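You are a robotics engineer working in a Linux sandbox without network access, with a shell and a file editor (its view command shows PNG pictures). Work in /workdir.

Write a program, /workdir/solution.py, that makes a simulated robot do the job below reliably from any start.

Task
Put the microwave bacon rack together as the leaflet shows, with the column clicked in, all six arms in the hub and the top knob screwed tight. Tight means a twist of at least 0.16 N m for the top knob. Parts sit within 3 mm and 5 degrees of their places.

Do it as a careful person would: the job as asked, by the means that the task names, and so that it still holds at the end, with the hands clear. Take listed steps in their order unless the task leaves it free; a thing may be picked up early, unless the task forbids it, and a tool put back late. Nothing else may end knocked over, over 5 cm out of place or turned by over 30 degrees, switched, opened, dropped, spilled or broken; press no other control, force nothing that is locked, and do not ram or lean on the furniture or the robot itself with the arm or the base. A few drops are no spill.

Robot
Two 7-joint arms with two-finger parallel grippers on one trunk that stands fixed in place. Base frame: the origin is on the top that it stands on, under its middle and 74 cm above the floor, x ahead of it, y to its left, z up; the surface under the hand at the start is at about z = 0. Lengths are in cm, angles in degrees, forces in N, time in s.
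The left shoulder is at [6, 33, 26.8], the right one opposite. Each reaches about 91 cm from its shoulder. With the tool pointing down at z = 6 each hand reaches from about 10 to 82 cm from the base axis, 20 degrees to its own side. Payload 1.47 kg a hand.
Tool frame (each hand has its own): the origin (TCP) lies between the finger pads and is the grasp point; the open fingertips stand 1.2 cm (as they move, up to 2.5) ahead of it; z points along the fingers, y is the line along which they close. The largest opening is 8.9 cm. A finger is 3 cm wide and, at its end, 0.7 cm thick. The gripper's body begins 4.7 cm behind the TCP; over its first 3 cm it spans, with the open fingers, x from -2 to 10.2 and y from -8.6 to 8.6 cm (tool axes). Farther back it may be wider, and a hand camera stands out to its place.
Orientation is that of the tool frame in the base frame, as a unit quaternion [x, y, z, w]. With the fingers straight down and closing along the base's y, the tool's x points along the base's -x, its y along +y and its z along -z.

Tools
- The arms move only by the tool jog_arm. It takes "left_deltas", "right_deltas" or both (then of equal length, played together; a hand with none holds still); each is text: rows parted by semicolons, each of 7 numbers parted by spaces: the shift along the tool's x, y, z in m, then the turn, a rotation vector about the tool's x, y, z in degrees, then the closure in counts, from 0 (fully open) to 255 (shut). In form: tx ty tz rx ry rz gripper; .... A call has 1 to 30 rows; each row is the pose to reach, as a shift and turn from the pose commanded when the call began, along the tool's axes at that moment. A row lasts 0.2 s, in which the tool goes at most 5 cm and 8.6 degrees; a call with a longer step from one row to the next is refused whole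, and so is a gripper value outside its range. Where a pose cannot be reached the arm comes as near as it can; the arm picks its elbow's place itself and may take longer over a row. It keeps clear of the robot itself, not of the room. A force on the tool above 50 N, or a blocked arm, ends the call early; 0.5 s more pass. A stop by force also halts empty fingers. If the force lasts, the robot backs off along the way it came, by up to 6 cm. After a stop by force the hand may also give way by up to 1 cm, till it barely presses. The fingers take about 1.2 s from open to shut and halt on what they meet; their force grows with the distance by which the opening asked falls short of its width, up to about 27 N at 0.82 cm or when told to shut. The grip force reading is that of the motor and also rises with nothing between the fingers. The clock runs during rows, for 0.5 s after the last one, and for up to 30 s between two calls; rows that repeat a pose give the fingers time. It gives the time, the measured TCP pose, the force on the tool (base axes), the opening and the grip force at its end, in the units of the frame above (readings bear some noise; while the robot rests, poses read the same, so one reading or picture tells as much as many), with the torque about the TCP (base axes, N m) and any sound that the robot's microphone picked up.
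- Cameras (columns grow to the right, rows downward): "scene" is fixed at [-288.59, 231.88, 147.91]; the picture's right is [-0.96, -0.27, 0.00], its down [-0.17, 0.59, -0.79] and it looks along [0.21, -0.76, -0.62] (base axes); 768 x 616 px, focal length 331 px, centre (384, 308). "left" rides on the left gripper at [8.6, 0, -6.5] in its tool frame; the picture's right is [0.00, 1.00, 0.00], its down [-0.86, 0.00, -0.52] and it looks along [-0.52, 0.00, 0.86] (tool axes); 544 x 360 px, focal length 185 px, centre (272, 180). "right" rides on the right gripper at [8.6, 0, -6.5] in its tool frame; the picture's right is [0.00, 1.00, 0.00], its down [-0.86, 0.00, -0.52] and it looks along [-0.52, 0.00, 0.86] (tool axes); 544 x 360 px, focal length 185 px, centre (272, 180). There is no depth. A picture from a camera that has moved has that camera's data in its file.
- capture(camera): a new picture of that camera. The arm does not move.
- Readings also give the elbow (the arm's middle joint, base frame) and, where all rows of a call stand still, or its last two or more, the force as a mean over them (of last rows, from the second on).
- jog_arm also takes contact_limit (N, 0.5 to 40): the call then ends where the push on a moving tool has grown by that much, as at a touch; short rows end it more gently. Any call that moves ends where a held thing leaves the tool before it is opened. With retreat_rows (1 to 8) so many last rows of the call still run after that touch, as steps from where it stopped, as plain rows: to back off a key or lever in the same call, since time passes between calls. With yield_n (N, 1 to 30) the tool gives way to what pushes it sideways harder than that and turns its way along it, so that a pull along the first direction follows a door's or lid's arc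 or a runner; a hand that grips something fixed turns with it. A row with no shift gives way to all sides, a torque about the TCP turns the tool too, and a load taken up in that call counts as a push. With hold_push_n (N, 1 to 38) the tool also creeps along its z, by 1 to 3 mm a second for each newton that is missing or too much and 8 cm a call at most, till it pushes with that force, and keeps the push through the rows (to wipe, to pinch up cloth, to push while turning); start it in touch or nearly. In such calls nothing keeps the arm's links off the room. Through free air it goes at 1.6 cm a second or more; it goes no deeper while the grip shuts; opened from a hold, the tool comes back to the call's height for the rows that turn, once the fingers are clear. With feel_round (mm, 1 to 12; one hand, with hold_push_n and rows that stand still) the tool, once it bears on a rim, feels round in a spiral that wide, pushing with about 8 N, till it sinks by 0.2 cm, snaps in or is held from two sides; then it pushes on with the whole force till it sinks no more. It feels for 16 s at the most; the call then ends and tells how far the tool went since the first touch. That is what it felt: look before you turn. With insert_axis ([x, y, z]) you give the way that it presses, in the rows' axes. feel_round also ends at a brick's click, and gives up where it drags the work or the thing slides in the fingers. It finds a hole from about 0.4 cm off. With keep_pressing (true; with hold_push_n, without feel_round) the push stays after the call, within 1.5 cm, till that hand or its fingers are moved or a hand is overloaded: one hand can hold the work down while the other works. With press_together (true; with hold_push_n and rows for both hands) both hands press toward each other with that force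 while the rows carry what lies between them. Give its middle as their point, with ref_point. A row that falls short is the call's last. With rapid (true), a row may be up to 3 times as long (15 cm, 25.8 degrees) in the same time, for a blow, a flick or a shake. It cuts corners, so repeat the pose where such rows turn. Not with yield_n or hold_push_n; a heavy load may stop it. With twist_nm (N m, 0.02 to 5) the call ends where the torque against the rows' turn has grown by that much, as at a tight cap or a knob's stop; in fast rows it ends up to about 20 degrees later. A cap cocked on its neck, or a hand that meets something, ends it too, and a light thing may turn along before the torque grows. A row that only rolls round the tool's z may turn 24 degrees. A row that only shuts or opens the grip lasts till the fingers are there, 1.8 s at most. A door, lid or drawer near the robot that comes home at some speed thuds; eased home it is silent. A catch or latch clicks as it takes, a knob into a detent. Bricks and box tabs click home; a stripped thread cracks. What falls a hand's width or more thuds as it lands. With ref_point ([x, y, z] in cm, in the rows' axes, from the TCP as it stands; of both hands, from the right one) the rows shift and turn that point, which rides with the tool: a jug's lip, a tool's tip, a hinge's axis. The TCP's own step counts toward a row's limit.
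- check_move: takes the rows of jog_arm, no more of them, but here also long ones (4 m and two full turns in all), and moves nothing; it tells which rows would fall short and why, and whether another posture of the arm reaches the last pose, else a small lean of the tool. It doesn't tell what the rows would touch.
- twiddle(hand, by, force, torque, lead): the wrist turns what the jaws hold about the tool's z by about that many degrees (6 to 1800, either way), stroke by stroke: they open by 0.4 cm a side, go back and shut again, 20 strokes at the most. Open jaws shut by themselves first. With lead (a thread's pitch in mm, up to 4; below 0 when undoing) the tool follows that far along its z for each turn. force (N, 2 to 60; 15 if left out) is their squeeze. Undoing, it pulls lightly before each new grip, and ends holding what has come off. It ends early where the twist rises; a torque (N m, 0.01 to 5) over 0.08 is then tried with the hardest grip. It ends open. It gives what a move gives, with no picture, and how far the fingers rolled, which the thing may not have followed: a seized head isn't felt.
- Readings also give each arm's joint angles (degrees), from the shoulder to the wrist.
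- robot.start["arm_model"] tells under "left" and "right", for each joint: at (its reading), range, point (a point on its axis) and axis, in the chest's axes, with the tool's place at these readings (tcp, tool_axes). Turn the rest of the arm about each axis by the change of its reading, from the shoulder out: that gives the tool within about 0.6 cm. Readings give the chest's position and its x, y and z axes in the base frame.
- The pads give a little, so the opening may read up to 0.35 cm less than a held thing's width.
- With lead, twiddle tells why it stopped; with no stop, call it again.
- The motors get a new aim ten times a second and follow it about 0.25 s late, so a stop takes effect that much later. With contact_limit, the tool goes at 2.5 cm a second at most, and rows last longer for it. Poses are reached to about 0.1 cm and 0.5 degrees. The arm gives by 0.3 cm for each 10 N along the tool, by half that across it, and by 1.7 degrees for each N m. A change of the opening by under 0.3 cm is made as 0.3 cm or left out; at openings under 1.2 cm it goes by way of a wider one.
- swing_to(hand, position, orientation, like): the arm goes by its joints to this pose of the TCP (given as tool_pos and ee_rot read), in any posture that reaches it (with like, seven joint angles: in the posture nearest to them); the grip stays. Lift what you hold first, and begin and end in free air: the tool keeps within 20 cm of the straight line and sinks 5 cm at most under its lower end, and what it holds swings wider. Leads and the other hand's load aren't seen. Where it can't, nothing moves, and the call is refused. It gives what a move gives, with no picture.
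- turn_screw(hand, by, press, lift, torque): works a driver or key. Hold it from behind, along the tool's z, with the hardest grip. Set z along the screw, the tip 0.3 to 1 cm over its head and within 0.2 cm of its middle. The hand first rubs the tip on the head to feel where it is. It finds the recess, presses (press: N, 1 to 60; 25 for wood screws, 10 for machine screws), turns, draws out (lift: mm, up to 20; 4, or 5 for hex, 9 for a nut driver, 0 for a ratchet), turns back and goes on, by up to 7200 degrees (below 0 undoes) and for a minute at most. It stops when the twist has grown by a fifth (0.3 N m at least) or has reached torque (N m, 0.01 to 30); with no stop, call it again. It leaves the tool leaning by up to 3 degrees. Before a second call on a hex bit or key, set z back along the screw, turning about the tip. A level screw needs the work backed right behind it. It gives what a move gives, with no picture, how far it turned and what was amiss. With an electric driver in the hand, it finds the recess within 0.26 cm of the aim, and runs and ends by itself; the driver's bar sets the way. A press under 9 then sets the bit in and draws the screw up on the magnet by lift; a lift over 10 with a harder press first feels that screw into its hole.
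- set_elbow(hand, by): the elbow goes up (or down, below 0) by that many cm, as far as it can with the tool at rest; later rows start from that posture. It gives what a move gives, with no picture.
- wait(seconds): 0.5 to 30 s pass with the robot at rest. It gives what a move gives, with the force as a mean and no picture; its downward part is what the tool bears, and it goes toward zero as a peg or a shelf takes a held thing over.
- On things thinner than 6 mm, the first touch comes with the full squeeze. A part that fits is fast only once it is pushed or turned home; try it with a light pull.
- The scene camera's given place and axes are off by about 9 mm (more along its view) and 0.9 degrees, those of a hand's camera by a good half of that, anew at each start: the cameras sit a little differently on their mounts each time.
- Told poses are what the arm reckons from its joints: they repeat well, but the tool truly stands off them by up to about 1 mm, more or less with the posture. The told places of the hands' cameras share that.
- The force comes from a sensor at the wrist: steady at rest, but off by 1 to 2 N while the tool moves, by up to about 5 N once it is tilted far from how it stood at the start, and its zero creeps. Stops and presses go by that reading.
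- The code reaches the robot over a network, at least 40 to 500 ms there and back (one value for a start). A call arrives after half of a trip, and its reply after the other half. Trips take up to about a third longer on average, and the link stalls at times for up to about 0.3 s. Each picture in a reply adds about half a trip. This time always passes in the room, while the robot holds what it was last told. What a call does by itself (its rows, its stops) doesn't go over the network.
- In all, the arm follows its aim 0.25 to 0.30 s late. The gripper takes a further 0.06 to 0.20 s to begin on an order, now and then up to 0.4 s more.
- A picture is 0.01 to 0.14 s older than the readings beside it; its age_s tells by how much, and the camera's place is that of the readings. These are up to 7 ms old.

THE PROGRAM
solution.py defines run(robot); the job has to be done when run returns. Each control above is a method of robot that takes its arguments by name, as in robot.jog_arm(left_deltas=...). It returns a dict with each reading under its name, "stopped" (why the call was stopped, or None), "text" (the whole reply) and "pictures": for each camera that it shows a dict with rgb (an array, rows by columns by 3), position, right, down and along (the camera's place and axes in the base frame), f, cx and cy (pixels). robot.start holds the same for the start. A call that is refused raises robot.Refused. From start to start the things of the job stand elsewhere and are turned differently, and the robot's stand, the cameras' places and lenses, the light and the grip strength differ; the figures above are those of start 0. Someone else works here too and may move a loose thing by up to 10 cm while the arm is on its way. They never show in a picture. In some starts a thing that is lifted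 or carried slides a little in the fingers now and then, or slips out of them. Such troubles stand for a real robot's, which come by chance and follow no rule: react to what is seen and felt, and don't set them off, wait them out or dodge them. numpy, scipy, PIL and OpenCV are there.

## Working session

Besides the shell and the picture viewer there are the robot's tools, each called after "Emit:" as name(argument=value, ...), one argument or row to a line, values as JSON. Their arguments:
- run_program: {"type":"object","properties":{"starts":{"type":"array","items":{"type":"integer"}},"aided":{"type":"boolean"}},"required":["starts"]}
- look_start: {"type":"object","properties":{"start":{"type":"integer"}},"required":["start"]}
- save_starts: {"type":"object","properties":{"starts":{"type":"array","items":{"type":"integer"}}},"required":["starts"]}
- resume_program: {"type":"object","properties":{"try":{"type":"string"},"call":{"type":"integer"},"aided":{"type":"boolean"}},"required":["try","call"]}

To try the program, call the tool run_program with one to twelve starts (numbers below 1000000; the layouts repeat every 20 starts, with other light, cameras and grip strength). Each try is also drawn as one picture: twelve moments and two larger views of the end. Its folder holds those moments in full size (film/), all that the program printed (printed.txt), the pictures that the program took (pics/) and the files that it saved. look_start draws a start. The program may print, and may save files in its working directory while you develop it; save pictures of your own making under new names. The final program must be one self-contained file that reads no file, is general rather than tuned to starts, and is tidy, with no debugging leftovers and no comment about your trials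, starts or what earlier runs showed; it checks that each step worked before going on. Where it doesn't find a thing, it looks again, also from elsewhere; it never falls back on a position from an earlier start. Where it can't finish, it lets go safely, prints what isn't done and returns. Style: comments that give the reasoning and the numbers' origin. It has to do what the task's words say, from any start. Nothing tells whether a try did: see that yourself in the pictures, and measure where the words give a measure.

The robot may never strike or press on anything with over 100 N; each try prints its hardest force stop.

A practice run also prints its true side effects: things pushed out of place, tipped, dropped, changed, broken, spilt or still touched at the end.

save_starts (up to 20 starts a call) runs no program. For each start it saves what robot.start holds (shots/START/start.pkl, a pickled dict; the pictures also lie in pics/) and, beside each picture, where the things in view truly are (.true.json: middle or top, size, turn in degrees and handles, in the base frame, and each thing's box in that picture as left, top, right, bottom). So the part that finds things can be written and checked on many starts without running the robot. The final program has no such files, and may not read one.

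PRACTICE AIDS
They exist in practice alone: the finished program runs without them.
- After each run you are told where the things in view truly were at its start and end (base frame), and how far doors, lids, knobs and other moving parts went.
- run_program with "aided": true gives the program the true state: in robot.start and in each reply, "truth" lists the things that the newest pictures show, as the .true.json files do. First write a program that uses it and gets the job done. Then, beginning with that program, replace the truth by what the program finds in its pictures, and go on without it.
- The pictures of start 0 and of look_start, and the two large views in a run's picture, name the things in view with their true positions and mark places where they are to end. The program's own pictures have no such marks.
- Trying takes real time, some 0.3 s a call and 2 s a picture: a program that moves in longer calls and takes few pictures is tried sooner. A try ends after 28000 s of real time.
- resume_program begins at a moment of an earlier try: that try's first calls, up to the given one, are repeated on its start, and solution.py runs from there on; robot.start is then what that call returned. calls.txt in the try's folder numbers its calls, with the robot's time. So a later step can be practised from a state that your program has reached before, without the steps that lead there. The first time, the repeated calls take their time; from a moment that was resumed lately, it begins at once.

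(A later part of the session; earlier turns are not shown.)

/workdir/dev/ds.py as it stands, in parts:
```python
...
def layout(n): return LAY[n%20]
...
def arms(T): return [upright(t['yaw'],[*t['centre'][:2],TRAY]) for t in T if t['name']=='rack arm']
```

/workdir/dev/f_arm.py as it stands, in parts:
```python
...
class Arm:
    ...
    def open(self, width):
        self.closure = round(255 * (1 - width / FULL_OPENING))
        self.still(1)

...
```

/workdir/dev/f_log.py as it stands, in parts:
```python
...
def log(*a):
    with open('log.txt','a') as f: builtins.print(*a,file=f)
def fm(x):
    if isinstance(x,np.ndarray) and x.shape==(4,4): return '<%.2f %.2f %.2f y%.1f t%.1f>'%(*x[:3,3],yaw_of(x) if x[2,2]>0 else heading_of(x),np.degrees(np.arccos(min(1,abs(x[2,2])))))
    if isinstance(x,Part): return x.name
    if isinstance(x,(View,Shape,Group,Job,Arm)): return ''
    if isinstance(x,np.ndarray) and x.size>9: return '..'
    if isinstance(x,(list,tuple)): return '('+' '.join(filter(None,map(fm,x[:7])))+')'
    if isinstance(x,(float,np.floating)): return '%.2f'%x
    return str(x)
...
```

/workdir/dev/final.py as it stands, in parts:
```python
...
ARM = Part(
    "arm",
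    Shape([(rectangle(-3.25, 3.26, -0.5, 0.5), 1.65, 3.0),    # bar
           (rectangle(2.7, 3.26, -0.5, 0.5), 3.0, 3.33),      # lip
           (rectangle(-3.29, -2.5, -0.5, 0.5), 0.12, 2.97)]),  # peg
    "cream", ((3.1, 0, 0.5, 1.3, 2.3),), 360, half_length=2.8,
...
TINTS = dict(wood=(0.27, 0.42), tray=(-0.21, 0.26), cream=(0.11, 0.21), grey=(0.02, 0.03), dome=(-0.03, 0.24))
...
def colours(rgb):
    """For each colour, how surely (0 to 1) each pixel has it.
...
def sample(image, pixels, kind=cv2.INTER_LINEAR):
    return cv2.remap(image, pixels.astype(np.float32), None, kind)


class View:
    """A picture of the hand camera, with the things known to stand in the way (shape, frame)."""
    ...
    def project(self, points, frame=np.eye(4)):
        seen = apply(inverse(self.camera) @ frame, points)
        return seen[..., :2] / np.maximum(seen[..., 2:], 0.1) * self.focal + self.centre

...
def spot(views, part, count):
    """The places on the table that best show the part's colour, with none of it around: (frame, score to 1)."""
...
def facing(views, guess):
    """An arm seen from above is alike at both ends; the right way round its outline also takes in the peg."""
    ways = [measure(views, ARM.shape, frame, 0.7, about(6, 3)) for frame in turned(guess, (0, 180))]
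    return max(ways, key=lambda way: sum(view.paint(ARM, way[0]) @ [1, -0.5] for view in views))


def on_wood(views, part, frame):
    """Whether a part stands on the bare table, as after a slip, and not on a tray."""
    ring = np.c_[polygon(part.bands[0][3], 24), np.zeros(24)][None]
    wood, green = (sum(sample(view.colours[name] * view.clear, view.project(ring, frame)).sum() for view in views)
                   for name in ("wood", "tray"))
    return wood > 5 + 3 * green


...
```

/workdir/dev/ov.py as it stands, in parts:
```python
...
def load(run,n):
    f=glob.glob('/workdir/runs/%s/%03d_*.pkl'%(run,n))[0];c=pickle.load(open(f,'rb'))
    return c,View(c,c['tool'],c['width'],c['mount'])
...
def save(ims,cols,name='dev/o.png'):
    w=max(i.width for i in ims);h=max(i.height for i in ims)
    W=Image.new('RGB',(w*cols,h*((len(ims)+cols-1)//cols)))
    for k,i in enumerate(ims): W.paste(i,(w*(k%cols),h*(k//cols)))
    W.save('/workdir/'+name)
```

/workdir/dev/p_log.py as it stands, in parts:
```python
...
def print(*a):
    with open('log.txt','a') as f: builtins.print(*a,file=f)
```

```bash
cd /workdir; ls runs/031_start69 | tr '\n' ' '; grep -n -v "^ *measure\|in_hand\|^ *pic" runs/031_start69/log.txt | cut -c1-260 | sed -n 1,140p; cat dev/ov.py dev/m.py dev/ds.py
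```

```text
000_survey.pkl 001_survey.pkl 002_survey.pkl 003_circle.pkl 004_circle.pkl 005_circle.pkl 006_circle.pkl 007_circle.pkl 008_approach.pkl 009_approach.pkl 010_take.pkl 011_look_past.pkl 012_look_past.pkl 013_inspect.pkl 014_sight_turn.pkl 015_sight_turn.pkl 016_sight_turn.pkl 017_approach.pkl 018_approach.pkl 019_take.pkl 020_look_past.pkl 021_look_past.pkl 022_inspect.pkl 023_approach.pkl 024_approach.pkl 025_take.pkl 026_look_past.pkl 027_look_past.pkl 028_inspect.pkl 029_approach.pkl 030_approach.pkl 031_take.pkl 032_look_past.pkl 033_look_past.pkl 034_inspect.pkl 035_approach.pkl 036_approach.pkl 037_take.pkl 038_look_past.pkl 039_look_past.pkl 040_inspect.pkl 041_approach.pkl 042_approach.pkl 043_approach.pkl 044_take.pkl 045_look_past.pkl 046_look_past.pkl 047_inspect.pkl 048_approach.pkl 049_survey.pkl 050_survey.pkl 051_survey.pkl 052_survey.pkl 053_survey.pkl 054_survey.pkl 055_survey.pkl 056_survey.pkl 057_approach.pkl 058_survey.pkl 059_survey.pkl 060_survey.pkl 061_survey.pkl 062_survey.pkl 063_survey.pkl 064_survey.pkl 065_survey.pkl 066_approach.pkl 067_survey.pkl 068_survey.pkl 069_survey.pkl 070_survey.pkl 071_survey.pkl 072_survey.pkl 073_survey.pkl 074_survey.pkl 075_approach.pkl 076_survey.pkl 077_survey.pkl 078_survey.pkl 079_survey.pkl 080_survey.pkl 081_survey.pkl 082_survey.pkl 083_survey.pkl 084_survey.pkl 085_survey.pkl 086_survey.pkl 087_approach.pkl 088_approach.pkl 089_approach.pkl 090_survey.pkl 091_survey.pkl 092_survey.pkl 093_survey.pkl 094_survey.pkl 095_survey.pkl 096_survey.pkl 097_survey.pkl 098_survey.pkl 099_survey.pkl 100_survey.pkl 101_approach.pkl 102_approach.pkl 103_survey.pkl 104_survey.pkl 105_survey.pkl 106_survey.pkl 107_survey.pkl 108_survey.pkl 109_survey.pkl 110_survey.pkl 111_survey.pkl 112_survey.pkl 113_survey.pkl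 114_survey.pkl 115_survey.pkl 116_survey.pkl 117_survey.pkl 118_survey.pkl 119_approach.pkl 120_survey.pkl 121_survey.pkl 122_survey.pkl 123_survey.pkl 124_survey.pkl 125_survey.pkl 126_survey.pkl 127_survey.pkl 128_survey.pkl 129_survey.pkl 130_survey.pkl 131_survey.pkl 132_survey.pkl 133_survey.pkl 134_survey.pkl 135_survey.pkl 136_approach.pkl calls.txt film film.png log.txt pics printed.txt solution.py 9:calibrate (() <27.75 19.00 0.00 y0.0 t0.0>)  -> (<0.01 -0.35 -0.83 y0.0 t0.2> <28.18 19.21 0.00 y-0.2 t0.0> 0.71) 
10:find (() grate 1)  -> (<30.25 51.95 0.45 y-1.0 t0.0>) 
11:find (() column 1)  -> (<34.91 37.10 0.45 y18.4 t0.0>) 
12:find (() hub 1)  -> (<24.39 38.02 0.45 y28.9 t0.0>) 
13:find (() arm 6)  -> (<38.03 -20.86 0.45 y-93.6 t0.0> <34.01 -21.09 0.45 y-93.5 t0.0> <30.04 -20.38 0.45 y-94.2 t0.0> <37.84 -23.92 0.45 y-93.6 t0.0> <49.25 10.94 0.45 y-89.3 t0.0>) 
14:find (() shield 1)  -> (<28.99 -5.98 0.45 y0.0 t0.0>) 
15:find (() knob 1)  -> (<17.34 44.96 0.45 y0.0 t0.0>) 
16:>fit (grate)
23: take (grate <30.25 51.95 0.45 y-1.0 t0.0>)  -> None <30.28 51.93 3.87 y-141.9 t0.0> F[0.  0.1 0.2] T0.02 w4.64 
30: line_up (grate 0)  -> <28.12 19.23 4.17 y159.0 t0.1> <28.14 19.22 6.75 y159.0 t0.1> F[-0.2 -0.3 -0.4] T0.01 w4.64 
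31: lower (<28.12 19.23 4.17 y159.0 t0.1>)  -> 0.08 <28.13 19.22 4.25 y159.0 t0.1> F[ 0.3 -0.1  0.3] T0.00 w4.64 STOP
34: inspect (grate 0)  -> (<28.10 19.24 0.86 y-0.3 t0.0> 0.06) twist 0.0
45:sight_turn ()  -> None <28.18 19.23 0.00 y0.6 t0.0>
46:>fit (column)
51:  square_up ()  -> None <34.95 37.09 16.35 y177.6 t0.2> F[ 0.8  0.  -0.1] T0.01 w1.41 
54: take (column <34.91 37.10 0.45 y18.4 t0.0>)  -> None <34.95 37.09 16.35 y177.6 t0.2> F[ 0.8  0.  -0.1] T0.01 w1.41 
61: line_up (column 0)  -> <28.20 19.22 16.77 y150.6 t0.7> <28.27 19.24 19.30 y150.6 t0.7> F[ 0.4  0.1 -0.9] T0.01 w1.41 
62: lower (<28.20 19.22 16.77 y150.6 t0.7>)  -> 0.10 <28.29 19.18 16.87 y150.6 t0.7> F[ 0.  -0.5  0.1] T0.01 w1.41 STOP
63:   TEXT heard: snap
64: press (24 8)  -> None <28.50 19.02 16.75 y150.6 t0.3> F[-5.3  3.1 25. ] T0.02 w1.41 
67: inspect (column 0)  -> (<28.26 19.12 1.05 y0.6 t0.0> 0.17) twist 0.0
68:>fit (hub)
75: take (hub <24.39 38.02 0.45 y28.9 t0.0>)  -> None <24.73 38.12 5.50 y-164.9 t10.4> F[ 0.7 -0.2  0. ] T-0.01 w2.69 
82: line_up (hub 0)  -> <28.61 19.07 19.09 y166.6 t10.6> <28.57 19.11 26.22 y166.6 t10.8> F[ 0.3  0.  -0.8] T0.01 w2.69 
83:  press (6.00 4)  -> None <28.56 19.11 19.76 y166.6 t10.3> F[-0.5  0.  -0.4] T0.02 w2.69 
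84: lower (<28.61 19.07 19.09 y166.6 t10.6>)  -> -0.03 <28.58 19.12 19.06 y166.6 t10.3> F[-0.2  0.   0. ] T0.02 w2.69 STOP
87: inspect (hub 0)  -> (<28.10 19.22 13.96 y0.1 t0.0> -0.09) twist 0.0
88:>fit (arm 0)
97: take (arm <38.03 -20.86 0.45 y-93.6 t0.0>)  -> None <38.20 -19.53 4.79 y-93.6 t0.3> F[ 0.8  0.1 -0.6] T0.00 w0.99 
104: line_up (arm 0)  -> <31.79 19.17 18.71 y-0.0 t0.2> <31.81 19.18 22.00 y-0.2 t0.4> F[ 0.3 -0.2 -0.9] T0.01 w0.99 
105: lower (<31.79 19.17 18.71 y-0.0 t0.2>)  -> 0.06 <31.76 19.17 18.77 y-0.2 t0.4> F[-0.4  0.6  0.5] T0.01 w0.99 STOP
108: inspect (arm 0)  -> (<33.03 19.12 14.30 y0.1 t3.0> 0.04) twist -0.5
109:>fit (arm 3)
118: take (arm <34.01 -21.09 0.45 y-93.5 t0.0>)  -> None <34.18 -19.26 4.83 y-93.4 t0.2> F[ 0.4  0.2 -0.4] T0.00 w0.99 
125: line_up (arm 3)  -> <24.69 19.16 18.86 y179.8 t0.3> <24.69 19.14 22.18 y179.7 t0.5> F[ 0.3  0.1 -0.6] T0.01 w0.99 
126:  press (6.00 4)  -> None <24.67 19.19 19.87 y179.7 t0.4> F[-0.5  0.1 -1. ] T0.02 w0.99 
127: lower (<24.69 19.16 18.86 y179.8 t0.3>)  -> -0.08 <24.65 19.14 18.78 y179.5 t0.5> F[-0.3  0.2  0. ] T0.02 w0.99 STOP
130: inspect (arm 3)  -> (<23.34 19.15 14.30 y-179.7 t3.0> 0.04) twist -0.2
131:>fit (arm 1)
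144: take (arm <30.04 -20.38 0.45 y-94.2 t0.0>)  -> None <30.28 -19.09 4.88 y-93.9 t0.2> F[ 0.5  0.1 -0.8] T0.01 w0.99 
151: line_up (arm 1)  -> <29.96 22.23 18.85 y60.1 t0.5> <29.93 22.22 22.07 y60.0 t0.3> F[ 0.6  0.3 -0.8] T0.01 w0.99 
152: lower (<29.96 22.23 18.85 y60.1 t0.5>)  -> -0.05 <30.00 22.21 18.80 y60.0 t0.3> F[ 0.5  0.4 -0.6] T0.02 w0.99 STOP
155: inspect (arm 1)  -> (<30.53 23.31 14.34 y60.4 t3.0> 0.08) twist -0.2
156:>fit (arm 4)
159: !take Lost('the arm is no longer at [ 37.8 -23.9]')
160: >search (arm (<37.84 -23.92 0.45 y-93.6 t0.0>))
164:  find (() arm 7)  -> () 
170:  find (() arm 7)  -> (<48.02 11.49 0.45 y-82.1 t0.0> <27.73 21.42 0.45 y-93.0 t0.0>) 
173: !take Lost('the arm is no longer at [48.  11.5]')
174: >search (arm (<37.84 -23.92 0.45 y-93.6 t0.0> <48.02 11.49 0.45 y-82.1 t0.0>))
178:  find (() arm 8)  -> (<49.26 11.03 0.45 y90.7 t0.0>) 
184:  find (() arm 8)  -> (<13.45 48.86 0.45 y-64.9 t0.0> <27.59 20.30 0.45 y-87.9 t0.0>) 
187: !take Lost('the arm is no longer at [13.5 48.9]')
188: >search (arm (<37.84 -23.92 0.45 y-93.6 t0.0> <48.02 11.49 0.45 y-82.1 t0.0> <13.45 48.86 0.45 y-64.9 t0.0>))
192:  find (() arm 9)  -> (<49.22 11.00 0.45 y91.0 t0.0>) 
198:  find (() arm 9)  -> (<48.06 11.29 0.45 y-82.2 t0.0> <27.66 19.94 0.45 y-87.7 t0.0>) 
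201: !take Lost('the arm is no longer at [27.7 19.9]')
202: >search (arm (<37.84 -23.92 0.45 y-93.6 t0.0> <48.02 11.49 0.45 y-82.1 t0.0> <13.45 48.86 0.45 y-64.9 t0.0> <27.66 19.94 0.45 y-87.7 t0.0>))
206:  find (() arm 10)  -> () 
212:  find (() arm 10)  -> (<27.66 20.04 0.45 y-87.5 t0.0>) 
216:  find (() arm 10)  -> (<49.22 10.99 0.45 y90.9 t0.0>) 
225: !take Lost('the arm is no longer at [47.  14.6]')
226: >search (arm (<37.84 -23.92 0.45 y-93.6 t0.0> <48.02 11.49 0.45 y-82.1 t0.0> <13.45 48.86 0.45 y-64.9 t0.0> <27.66 19.94 0.45 y-87.7 t0.0> <49.22 10.99 0.45 y90.9 t0.0>))
230:  find (() arm 11)  -> (<49.23 11.05 0.45 y91.0 t0.0>) 
236:  find (() arm 11)  -> (<48.07 11.35 0.45 y-82.2 t0.0> <27.56 19.98 0.45 y-88.7 t0.0>) 
240:  find (() arm 11)  -> (<49.25 10.98 0.45 y-89.3 t0.0>) 
241:!posture [ 38.   0. -12. 108.   0.  72. 116.] [ 26.   0.   0. 108.   0.  72. 116.]
246: !take Lost('the arm is no longer at [50.9 12.5]')
247: >search (arm (<37.84 -23.92 0.45 y-93.6 t0.0> <48.02 11.49 0.45 y-82.1 t0.0> <13.45 48.86 0.45 y-64.9 t0.0> <27.66 19.94 0.45 y-87.7 t0.0> <49.22 10.99 0.45 y90.9 t0.0> <49.25 10.98 0.45 y-89.3 t0.0>))
251:  find (() arm 12)  -> () 
257:  find (() arm 12)  -> (<27.63 20.37 0.45 y-87.2 t0.0>) 
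261:  find (() arm 12)  -> () 
267:  find (() arm 12)  -> (<13.27 49.29 0.45 y-65.5 t0.0> <27.54 20.01 0.45 y-87.9 t0.0>) 
270: !take Lost('the arm is no longer at [13.3 49.3]')
271: >search (arm (<37.84 -23.92 0.45 y-93.6 t0.0> <48.02 11.49 0.45 y-82.1 t0.0> <13.45 48.86 0.45 y-64.9 t0.0> <27.66 19.94 0.45 y-87.7 t0.0> <49.22 10.99 0.45 y90.9 t0.0> <49.25 10.98 0.45 y-89.3 t0.0> <13.27 49.29 0.45 y-65.5 t0.0>))
275:  find (() arm 13)  -> () 
281:  find (() arm 13)  -> (<27.55 20.09 0.45 y-88.8 t0.0> <13.40 49.55 0.45 y-65.7 t0.0>) 
285:  find (() arm 13)  -> () 
291:  find (() arm 13)  -> (<13.20 49.69 0.45 y-65.6 t0.0> <27.65 20.41 0.45 y-88.0 t0.0>) 
294: !take Lost('the arm is no longer at [13.2 49.7]')
295:!fit Trouble('the arm keeps getting away or does not go home')
296:>withdraw ()
297:VERDICT gra 0.00/0.0/t0 col 0.00/0.0/t0 hub 0.10/0.0/t0 shi 25.22/-15.1/t0 kno 27.97/-19.3/t0 | 3 arms off 0.10 tilt 3 | hub yaw [0.0]
import sys,pickle,glob,numpy as np,cv2
exec(open('/workdir/dev/final.py').read())
from PIL import Image, ImageDraw
np.set_printoptions(precision=2,suppress=True,linewidth=190)
PARTS={p.name:p for p in (DISH,GRATE,COLUMN,HUB,ARM,SHIELD,KNOB)}
def fm(x): return '<%.2f %.2f %.2f y%.1f t%.1f>'%(*x[:3,3],yaw_of(x) if x[2,2]>0 else heading_of(x),np.degrees(np.arccos(min(1,abs(x[2,2])))))
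def load(run,n):
    f=glob.glob('/workdir/runs/%s/%03d_*.pkl'%(run,n))[0];c=pickle.load(open(f,'rb'))
    return c,View(c,c['tool'],c['width'],c['mount'])
def zoom(c,view,items,centre=None,half=(60,50),sc=6,gain=1.0):
    if centre is None: centre=np.vstack([view.edges(s,f)[1] for s,f,*_ in items[:1]]).mean(0)
    x0,y0=int(centre[0]-half[0]),int(centre[1]-half[1])
    rgb=np.clip((c['rgb']/255.)**(1/gain)*255,0,255).astype(np.uint8)
    im=Image.fromarray(rgb).crop((x0,y0,x0+2*half[0],y0+2*half[1])).resize((2*half[0]*sc,2*half[1]*sc),Image.BICUBIC)
    d=ImageDraw.Draw(im)
    for k,(s,f) in enumerate(items):
        for p in view.edges(s,f)[1]:
            x,y=(p[0]-x0+.5)*sc,(p[1]-y0+.5)*sc
            d.ellipse((x-1,y-1,x+1,y+1),fill=[(0,255,0),(0,160,255),(255,255,0),(255,0,255)][k%4])
    return im.rotate(180)
def save(ims,cols,name='dev/o.png'):
    w=max(i.width for i in ims);h=max(i.height for i in ims)
    W=Image.new('RGB',(w*cols,h*((len(ims)+cols-1)//cols)))
    for k,i in enumerate(ims): W.paste(i,(w*(k%cols),h*(k//cols)))
    W.save('/workdir/'+name)
import sys,glob,pickle
from PIL import Image, ImageDraw
# m.py cols scale crop(0/1) files(pkl)...
cols=int(sys.argv[1]);sc=float(sys.argv[2]);crop=int(sys.argv[3]);fs=sys.argv[4:]
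ims=[]
for f in fs:
    im=Image.fromarray(pickle.load(open(f,'rb'))['rgb']).rotate(180)
    if crop: im=im.crop((272-crop,70,272+crop,340))
    im=im.resize((int(im.width*sc),int(im.height*sc)),Image.LANCZOS)
    ImageDraw.Draw(im).text((3,3),f.split('start')[-1][:-4],fill=(255,255,0))
    ims.append(im)
w=max(i.width for i in ims);h=max(i.height for i in ims)
W=Image.new('RGB',(w*cols,h*((len(ims)+cols-1)//cols)))
for k,i in enumerate(ims): W.paste(i,(w*(k%cols),h*(k//cols)))
W.save('dev/m0.png')
exec(open('/workdir/dev/ov.py').read())
import json,re,os
LAY=pickle.load(open('/workdir/dev/layouts.pkl','rb'))
def layout(n): return LAY[n%20]
def surveys(lo=18):
    seen={}
    for d in sorted(glob.glob('/workdir/runs/0*_start*')):
        r,n=map(int,re.findall(r'(\d+)_start(\d+)',d)[0])
        if r>=lo and len(glob.glob(d+'/00[012]_survey.pkl'))==3 and glob.glob(d+'/012_*.pkl'): seen[n]=d
    for n,d in sorted(seen.items()):
        mount=pickle.load(open(glob.glob(d+'/012_*.pkl')[0],'rb'))['mount']
        cs=[pickle.load(open(f,'rb')) for f in sorted(glob.glob(d+'/00[012]_survey.pkl'))]
        yield n,d,cs,[View(c,c['tool'],c['width'],mount) for c in cs]
def arms(T): return [upright(t['yaw'],[*t['centre'][:2],TRAY]) for t in T if t['name']=='rack arm']
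```

```bash
cd /workdir; python dev/m.py 3 1 0 runs/031_start69/00[012]_survey.pkl runs/031_start69/04[189]*.pkl runs/031_start69/05[0123456]*.pkl; python - <<'E'
exec(open('/workdir/dev/ds.py').read())
for t in layout(69): print(t['name'],t.get('centre',t.get('top')),t.get('yaw'),t.get('size'))
E
```

```text
drip dish [28.2, 19.2, 1.5] 0.0 [19.0, 19.0, 3.0]
round grate [30.3, 52.0, 1.6] -91.0 [15.8, 15.8, 2.4]
rack hub [24.4, 38.1, 2.2] -91.0 [5.5, 5.6, 3.5]
rack arm [38.2, -20.9, 2.1] -94.0 [6.6, 1.0, 3.4]
rack arm [34.2, -20.6, 2.1] -94.0 [6.6, 1.0, 3.4]
rack arm [30.2, -20.4, 2.1] -94.0 [6.6, 1.0, 3.4]
rack arm [26.2, -20.2, 2.1] -94.0 [6.6, 1.0, 3.4]
splatter shield [29.1, -6.0, 2.5] -94.0 [18.4, 18.4, 4.2]
rack column [34.9, 37.2, 10.4] -91.0 [2.2, 2.2, 19.9]
bacon rack leaflet [55.3, 22.2, 13.3] -86.0 [42.0, 19.3, 26.5]
second bacon rack tray [28.8, -10.6, 1.0] -94.0 [29.0, 26.0, 2.0]
first bacon rack tray [26.6, 46.8, 1.3] -91.0 [29.0, 26.0, 2.5]
rack arm [22.2, -19.9, 2.1] -94.0 [6.6, 1.0, 3.4]
rack arm [18.2, -19.7, 2.1] -94.0 [6.6, 1.0, 3.4]
top knob [17.4, 45.0, 1.8] -91.0 [3.2, 3.2, 2.8]
green napkin [22.1, 75.8, 1.7] None None
```

View /workdir/dev/m0.png

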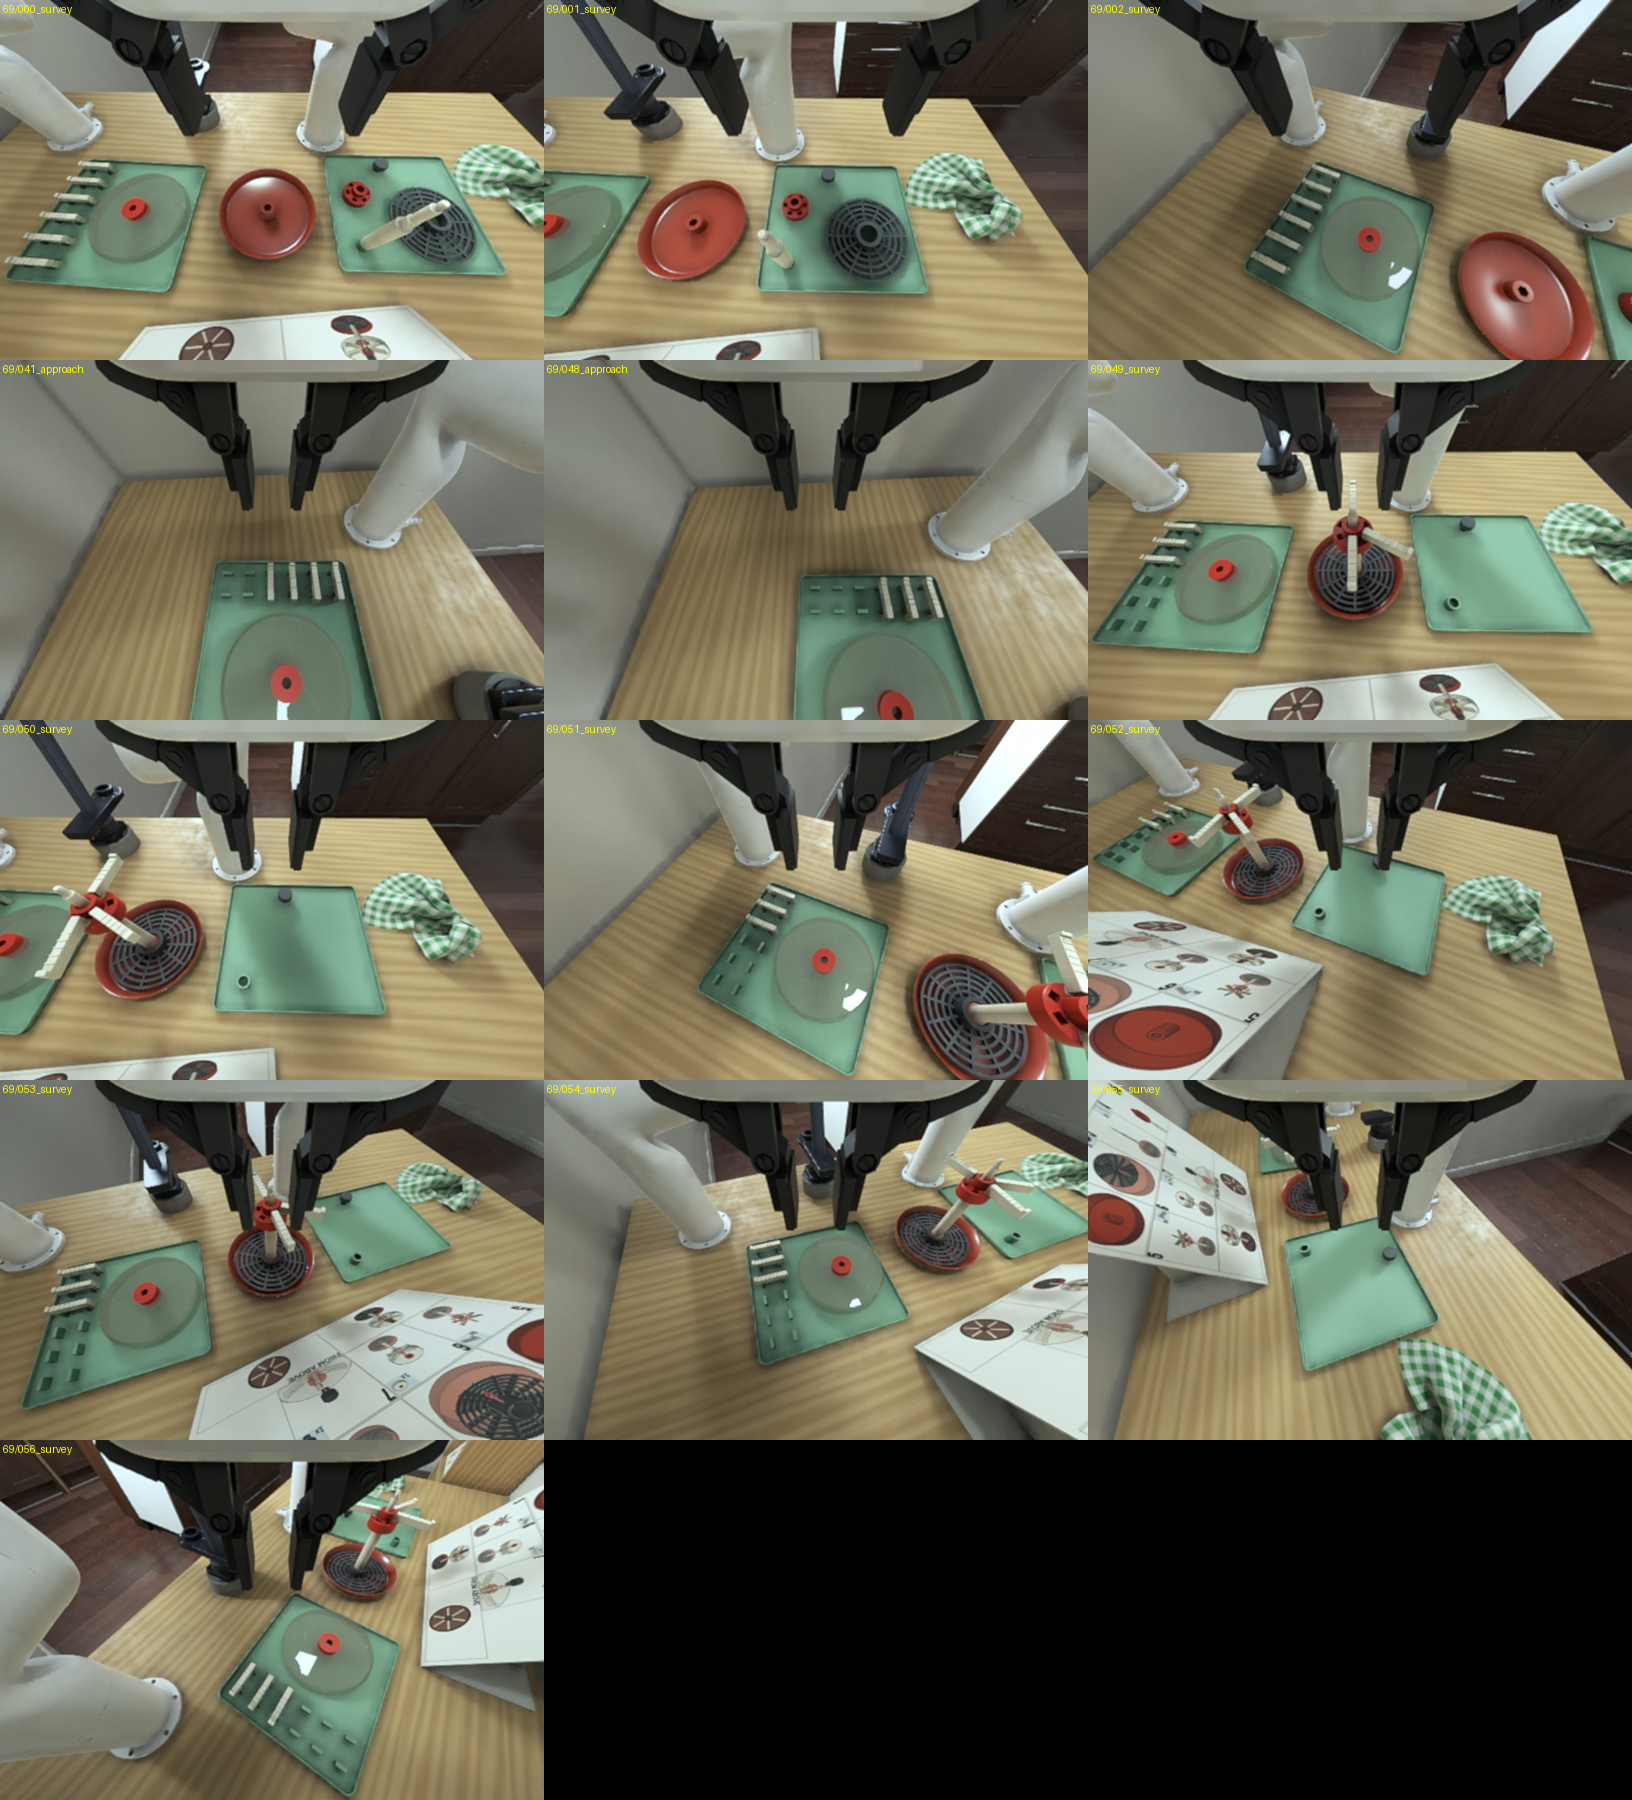

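```bash
cd /workdir; export OMP_NUM_THREADS=1; cat > dev/s23.py <<'E'
exec(open('/workdir/dev/ds.py').read())
R='031_start69'
ims=[]
for ns in ((0,1,2),(49,50,51),(52,53,54,55,56)):
    cs=[load(R,n)[0] for n in ns]; mount=load(R,12)[0]['mount']
    V=[View(c,c['tool'],c['width'],mount) for c in cs]
    print(ns)
    for f,s in spot(V,ARM,12):
        fr,fit=facing(V,f)
        print('  ',fm(f),'%.2f'%s,on_wood(V,ARM,f),fm(fr),'%.2f'%fit)
    for c,v in zip(cs,V):
        if c['name'] and len(ims)<9:
            im=np.dstack([v.colours['wood']+v.colours['cream'],v.colours['tray']+v.colours['cream'],v.colours['cream']+v.colours['dome']*0.7+v.colours['grey']*0.4])
            ims.append(Image.fromarray((np.clip(im,0,1)*255).astype(np.uint8)).rotate(180))
save(ims,3)
for n in (0,2,49,51,56):
    c,v=load(R,n); v=View(c,c['tool'],c['width'],mount)
    red, green, blue = np.moveaxis(np.log(v.rgb + 5) + 0.28 * (v.rgb / 255) ** 3, 2, 0)
    tint = np.dstack([red - green, green - blue])
    casts = [(tint - TINTS[name])[np.linalg.norm(tint - TINTS[name], axis=2) < 0.14] for name in ("wood", "tray")]
    print(n,[(len(c_),np.median(c_,0)) for c_ in casts])
    for a in arms(layout(69)):
        p=v.project(np.array([[x,0,3.0] for x in np.arange(-2.5,2.5,.3)]),a)[None]
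        print('    ',fm(a),sample(v.rgb,p).mean(1),sample(tint.astype(np.float32),p).mean(1),{k:round(float(sample(m,p).mean()),2) for k,m in v.colours.items()})
E
python dev/s23.py
```

```text
(0, 1, 2)
   <38.00 -21.75 0.45 y82.5 t0.0> 0.53 False <38.03 -20.86 0.45 y-93.6 t0.0> 0.96
   <48.50 11.25 0.45 y97.5 t0.0> 0.49 False <49.25 10.94 0.45 y-89.3 t0.0> 0.54
   <34.00 -21.75 0.45 y82.5 t0.0> 0.46 False <34.01 -21.09 0.45 y-93.5 t0.0> 0.84
   <14.00 31.50 0.45 y82.5 t0.0> 0.45 True <14.13 30.72 0.45 y-100.0 t0.0> 0.46
   <14.00 -29.50 0.45 y90.0 t0.0> 0.39 True <13.00 -29.56 0.45 y81.7 t0.0> 0.40
   <30.00 -21.50 0.45 y82.5 t0.0> 0.38 False <30.04 -20.38 0.45 y-94.2 t0.0> 0.83
   <13.25 28.50 0.45 y67.5 t0.0> 0.37 True <13.51 29.33 0.45 y-107.0 t0.0> 0.33
   <37.75 -24.75 0.45 y82.5 t0.0> 0.34 False <37.84 -23.92 0.45 y-93.6 t0.0> 0.89
   <13.50 -32.50 0.45 y75.0 t0.0> 0.34 True <12.85 -31.54 0.45 y66.6 t0.0> 0.48
   <46.00 42.50 0.45 y45.0 t0.0> 0.33 True <46.66 42.76 0.45 y46.9 t0.0> 0.45
   <19.50 -23.25 0.45 y0.0 t0.0> 0.32 False <19.01 -22.69 0.45 y175.4 t0.0> 0.38
   <26.00 -21.25 0.45 y82.5 t0.0> 0.31 False <26.05 -20.15 0.45 y-93.9 t0.0> 0.84
(49, 50, 51)
   <48.50 11.25 0.45 y97.5 t0.0> 0.52 False <49.15 11.14 0.45 y-85.9 t0.0> 0.43
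   <14.00 -30.25 0.45 y82.5 t0.0> 0.39 True <13.00 -29.96 0.45 y77.9 t0.0> 0.39
   <13.25 28.25 0.45 y67.5 t0.0> 0.37 True <13.68 28.97 0.45 y-109.0 t0.0> 0.36
   <50.50 7.75 0.45 y135.0 t0.0> 0.35 False <50.43 8.38 0.45 y135.7 t0.0> 0.51
   <28.00 19.25 0.45 y90.0 t0.0> 0.33 False <27.96 18.83 0.45 y86.3 t0.0> 0.45
   <13.50 -27.25 0.45 y105.0 t0.0> 0.31 True <12.81 -26.68 0.45 y96.4 t0.0> 0.41
   <14.00 31.75 0.45 y82.5 t0.0> 0.30 False <14.22 32.37 0.45 y80.2 t0.0> 0.36
   <16.50 -3.50 0.45 y75.0 t0.0> 0.30 False <16.22 -3.25 0.45 y-99.3 t0.0> 0.42
   <31.25 75.25 0.45 y90.0 t0.0> 0.29 False <32.06 74.32 0.45 y-90.7 t0.0> 0.33
   <22.75 23.75 0.45 y60.0 t0.0> 0.28 False <22.50 23.57 0.45 y-117.9 t0.0> 0.46
   <13.25 -33.25 0.45 y67.5 t0.0> 0.27 True <12.35 -32.98 0.45 y63.1 t0.0> 0.51
   <45.00 24.00 0.45 y90.0 t0.0> 0.27 True <45.65 24.50 0.45 y93.9 t0.0> 0.44
(52, 53, 54, 55, 56)
   <58.50 65.75 0.45 y60.0 t0.0> 0.50 False <57.94 65.40 0.45 y-116.1 t0.0> 0.33
   <60.25 68.75 0.45 y60.0 t0.0> 0.50 False <60.15 69.20 0.45 y60.3 t0.0> 0.30
   <48.25 11.25 0.45 y105.0 t0.0> 0.50 False <48.02 11.49 0.45 y-82.1 t0.0> 0.57
   <28.00 20.50 0.45 y90.0 t0.0> 0.43 False <27.73 21.42 0.45 y-93.0 t0.0> 0.63
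   <14.25 30.75 0.45 y75.0 t0.0> 0.42 True <13.38 31.05 0.45 y75.4 t0.0> 0.59
   <12.25 39.75 0.45 y45.0 t0.0> 0.38 False <12.37 40.54 0.45 y40.5 t0.0> 0.56
   <61.25 61.25 0.45 y75.0 t0.0> 0.37 True <60.85 60.72 0.45 y-111.1 t0.0> 0.65
   <14.25 49.75 0.45 y97.5 t0.0> 0.35 False <13.78 50.40 0.45 y-77.5 t0.0> 0.50
   <27.50 17.50 0.45 y60.0 t0.0> 0.32 False <27.93 17.51 0.45 y60.2 t0.0> 0.54
   <47.25 31.25 0.45 y105.0 t0.0> 0.32 False <46.74 30.45 0.45 y-78.6 t0.0> 0.47
   <14.00 37.25 0.45 y135.0 t0.0> 0.32 False <13.70 37.78 0.45 y-51.5 t0.0> 0.51
   <45.50 42.50 0.45 y60.0 t0.0> 0.30 True <45.25 42.57 0.45 y63.8 t0.0> 0.32
0 [(19180, array([-0.12, -0.04])), (17998, array([-0.02, -0.06]))]
     <38.20 -20.90 0.45 y-94.0 t0.0> [[177.08 181.22 160.54]] [[-0.03  0.15]] {'wood': 0.0, 'tray': 0.0, 'cream': 0.58, 'grey': 0.01, 'dome': 0.42, 'red': 0.0}
     <34.20 -20.60 0.45 y-94.0 t0.0> [[183.62 188.96 168.17]] [[-0.04  0.15]] {'wood': 0.0, 'tray': 0.0, 'cream': 0.38, 'grey': 0.01, 'dome': 0.61, 'red': 0.0}
     <30.20 -20.40 0.45 y-94.0 t0.0> [[192.14 198.62 178.38]] [[-0.04  0.14]] {'wood': 0.0, 'tray': 0.0, 'cream': 0.25, 'grey': 0.01, 'dome': 0.74, 'red': 0.0}
     <26.20 -20.20 0.45 y-94.0 t0.0> [[190.44 196.95 176.79]] [[-0.05  0.14]] {'wood': 0.0, 'tray': 0.0, 'cream': 0.23, 'grey': 0.01, 'dome': 0.76, 'red': 0.0}
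     <22.20 -19.90 0.45 y-94.0 t0.0> [[194.56 201.38 181.82]] [[-0.05  0.14]] {'wood': 0.0, 'tray': 0.0, 'cream': 0.22, 'grey': 0.01, 'dome': 0.77, 'red': 0.0}
     <18.20 -19.70 0.45 y-94.0 t0.0> [[196.3  203.65 184.04]] [[-0.05  0.14]] {'wood': 0.0, 'tray': 0.0, 'cream': 0.18, 'grey': 0.01, 'dome': 0.81, 'red': 0.0}
2 [(18077, array([-0.12, -0.05])), (17231, array([-0.03, -0.07]))]
     <38.20 -20.90 0.45 y-94.0 t0.0> [[132.37 134.   115.79]] [[-0.01  0.16]] {'wood': 0.0, 'tray': 0.0, 'cream': 0.92, 'grey': 0.0, 'dome': 0.08, 'red': 0.0}
     <34.20 -20.60 0.45 y-94.0 t0.0> [[130.85 133.11 115.63]] [[-0.02  0.15]] {'wood': 0.0, 'tray': 0.0, 'cream': 0.88, 'grey': 0.0, 'dome': 0.12, 'red': 0.0}
     <30.20 -20.40 0.45 y-94.0 t0.0> [[136.89 140.22 123.48]] [[-0.03  0.14]] {'wood': 0.0, 'tray': 0.0, 'cream': 0.78, 'grey': 0.01, 'dome': 0.21, 'red': 0.0}
     <26.20 -20.20 0.45 y-94.0 t0.0> [[141.42 145.88 129.51]] [[-0.03  0.13]] {'wood': 0.0, 'tray': 0.0, 'cream': 0.62, 'grey': 0.01, 'dome': 0.37, 'red': 0.0}
     <22.20 -19.90 0.45 y-94.0 t0.0> [[152.64 157.88 141.39]] [[-0.04  0.13]] {'wood': 0.0, 'tray': 0.0, 'cream': 0.53, 'grey': 0.02, 'dome': 0.45, 'red': 0.0}
     <18.20 -19.70 0.45 y-94.0 t0.0> [[166.01 172.04 155.78]] [[-0.04  0.12]] {'wood': 0.0, 'tray': 0.0, 'cream': 0.46, 'grey': 0.02, 'dome': 0.52, 'red': 0.0}
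49 [(18523, array([-0.12, -0.04])), (15077, array([ 0.01, -0.07]))]
     <38.20 -20.90 0.45 y-94.0 t0.0> [[69.28 92.71 73.74]] [[-0.31  0.23]] {'wood': 0.04, 'tray': 0.87, 'cream': 0.03, 'grey': 0.0, 'dome': 0.06, 'red': 0.0}
     <34.20 -20.60 0.45 y-94.0 t0.0> [[71.76 96.98 77.45]] [[-0.31  0.22]] {'wood': 0.04, 'tray': 0.87, 'cream': 0.02, 'grey': 0.0, 'dome': 0.06, 'red': 0.0}
     <30.20 -20.40 0.45 y-94.0 t0.0> [[69.79 93.46 74.13]] [[-0.31  0.23]] {'wood': 0.03, 'tray': 0.87, 'cream': 0.04, 'grey': 0.0, 'dome': 0.06, 'red': 0.0}
     <26.20 -20.20 0.45 y-94.0 t0.0> [[191.76 199.   179.7 ]] [[-0.05  0.13]] {'wood': 0.0, 'tray': 0.0, 'cream': 0.07, 'grey': 0.01, 'dome': 0.92, 'red': 0.0}
     <22.20 -19.90 0.45 y-94.0 t0.0> [[190.51 197.02 177.84]] [[-0.05  0.13]] {'wood': 0.0, 'tray': 0.0, 'cream': 0.12, 'grey': 0.01, 'dome': 0.87, 'red': 0.0}
     <18.20 -19.70 0.45 y-94.0 t0.0> [[193.72 200.65 181.27]] [[-0.05  0.14]] {'wood': 0.0, 'tray': 0.0, 'cream': 0.09, 'grey': 0.01, 'dome': 0.9, 'red': 0.0}
51 [(22323, array([-0.12, -0.05])), (13062, array([ 0.04, -0.08]))]
     <38.20 -20.90 0.45 y-94.0 t0.0> [[65.48 92.73 76.24]] [[-0.34  0.19]] {'wood': 0.0, 'tray': 1.0, 'cream': 0.0, 'grey': 0.0, 'dome': 0.0, 'red': 0.0}
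     <34.20 -20.60 0.45 y-94.0 t0.0> [[69.1  98.27 81.36]] [[-0.35  0.19]] {'wood': 0.0, 'tray': 1.0, 'cream': 0.0, 'grey': 0.0, 'dome': 0.0, 'red': 0.0}
     <30.20 -20.40 0.45 y-94.0 t0.0> [[55.99 78.61 64.28]] [[-0.32  0.2 ]] {'wood': 0.0, 'tray': 1.0, 'cream': 0.0, 'grey': 0.0, 'dome': 0.0, 'red': 0.0}
     <26.20 -20.20 0.45 y-94.0 t0.0> [[167.1  171.9  152.92]] [[-0.03  0.14]] {'wood': 0.0, 'tray': 0.0, 'cream': 0.04, 'grey': 0.0, 'dome': 0.96, 'red': 0.0}
     <22.20 -19.90 0.45 y-94.0 t0.0> [[187.74 193.88 175.37]] [[-0.04  0.13]] {'wood': 0.0, 'tray': 0.0, 'cream': 0.02, 'grey': 0.0, 'dome': 0.97, 'red': 0.0}
     <18.20 -19.70 0.45 y-94.0 t0.0> [[195.8  203.   184.63]] [[-0.05  0.13]] {'wood': 0.0, 'tray': 0.0, 'cream': 0.02, 'grey': 0.0, 'dome': 0.98, 'red': 0.0}
56 [(17163, array([-0.12, -0.04])), (13949, array([-0.05, -0.08]))]
     <38.20 -20.90 0.45 y-94.0 t0.0> [[ 94.19 129.15 107.73]] [[-0.32  0.19]] {'wood': 0.0, 'tray': 1.0, 'cream': 0.0, 'grey': 0.0, 'dome': 0.0, 'red': 0.0}
     <34.20 -20.60 0.45 y-94.0 t0.0> [[ 98.11 134.91 112.96]] [[-0.33  0.19]] {'wood': 0.0, 'tray': 1.0, 'cream': 0.0, 'grey': 0.0, 'dome': 0.0, 'red': 0.0}
     <30.20 -20.40 0.45 y-94.0 t0.0> [[ 85.04 116.2   97.01]] [[-0.32  0.19]] {'wood': 0.0, 'tray': 1.0, 'cream': 0.0, 'grey': 0.0, 'dome': 0.0, 'red': 0.0}
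     <26.20 -20.20 0.45 y-94.0 t0.0> [[180.94 187.55 169.59]] [[-0.05  0.13]] {'wood': 0.0, 'tray': 0.0, 'cream': 0.6, 'grey': 0.01, 'dome': 0.38, 'red': 0.0}
     <22.20 -19.90 0.45 y-94.0 t0.0> [[178.19 184.66 166.62]] [[-0.05  0.13]] {'wood': 0.0, 'tray': 0.0, 'cream': 0.62, 'grey': 0.01, 'dome': 0.37, 'red': 0.0}
     <18.20 -19.70 0.45 y-94.0 t0.0> [[182.41 189.   171.39]] [[-0.05  0.12]] {'wood': 0.0, 'tray': 0.0, 'cream': 0.62, 'grey': 0.02, 'dome': 0.36, 'red': 0.0}
```

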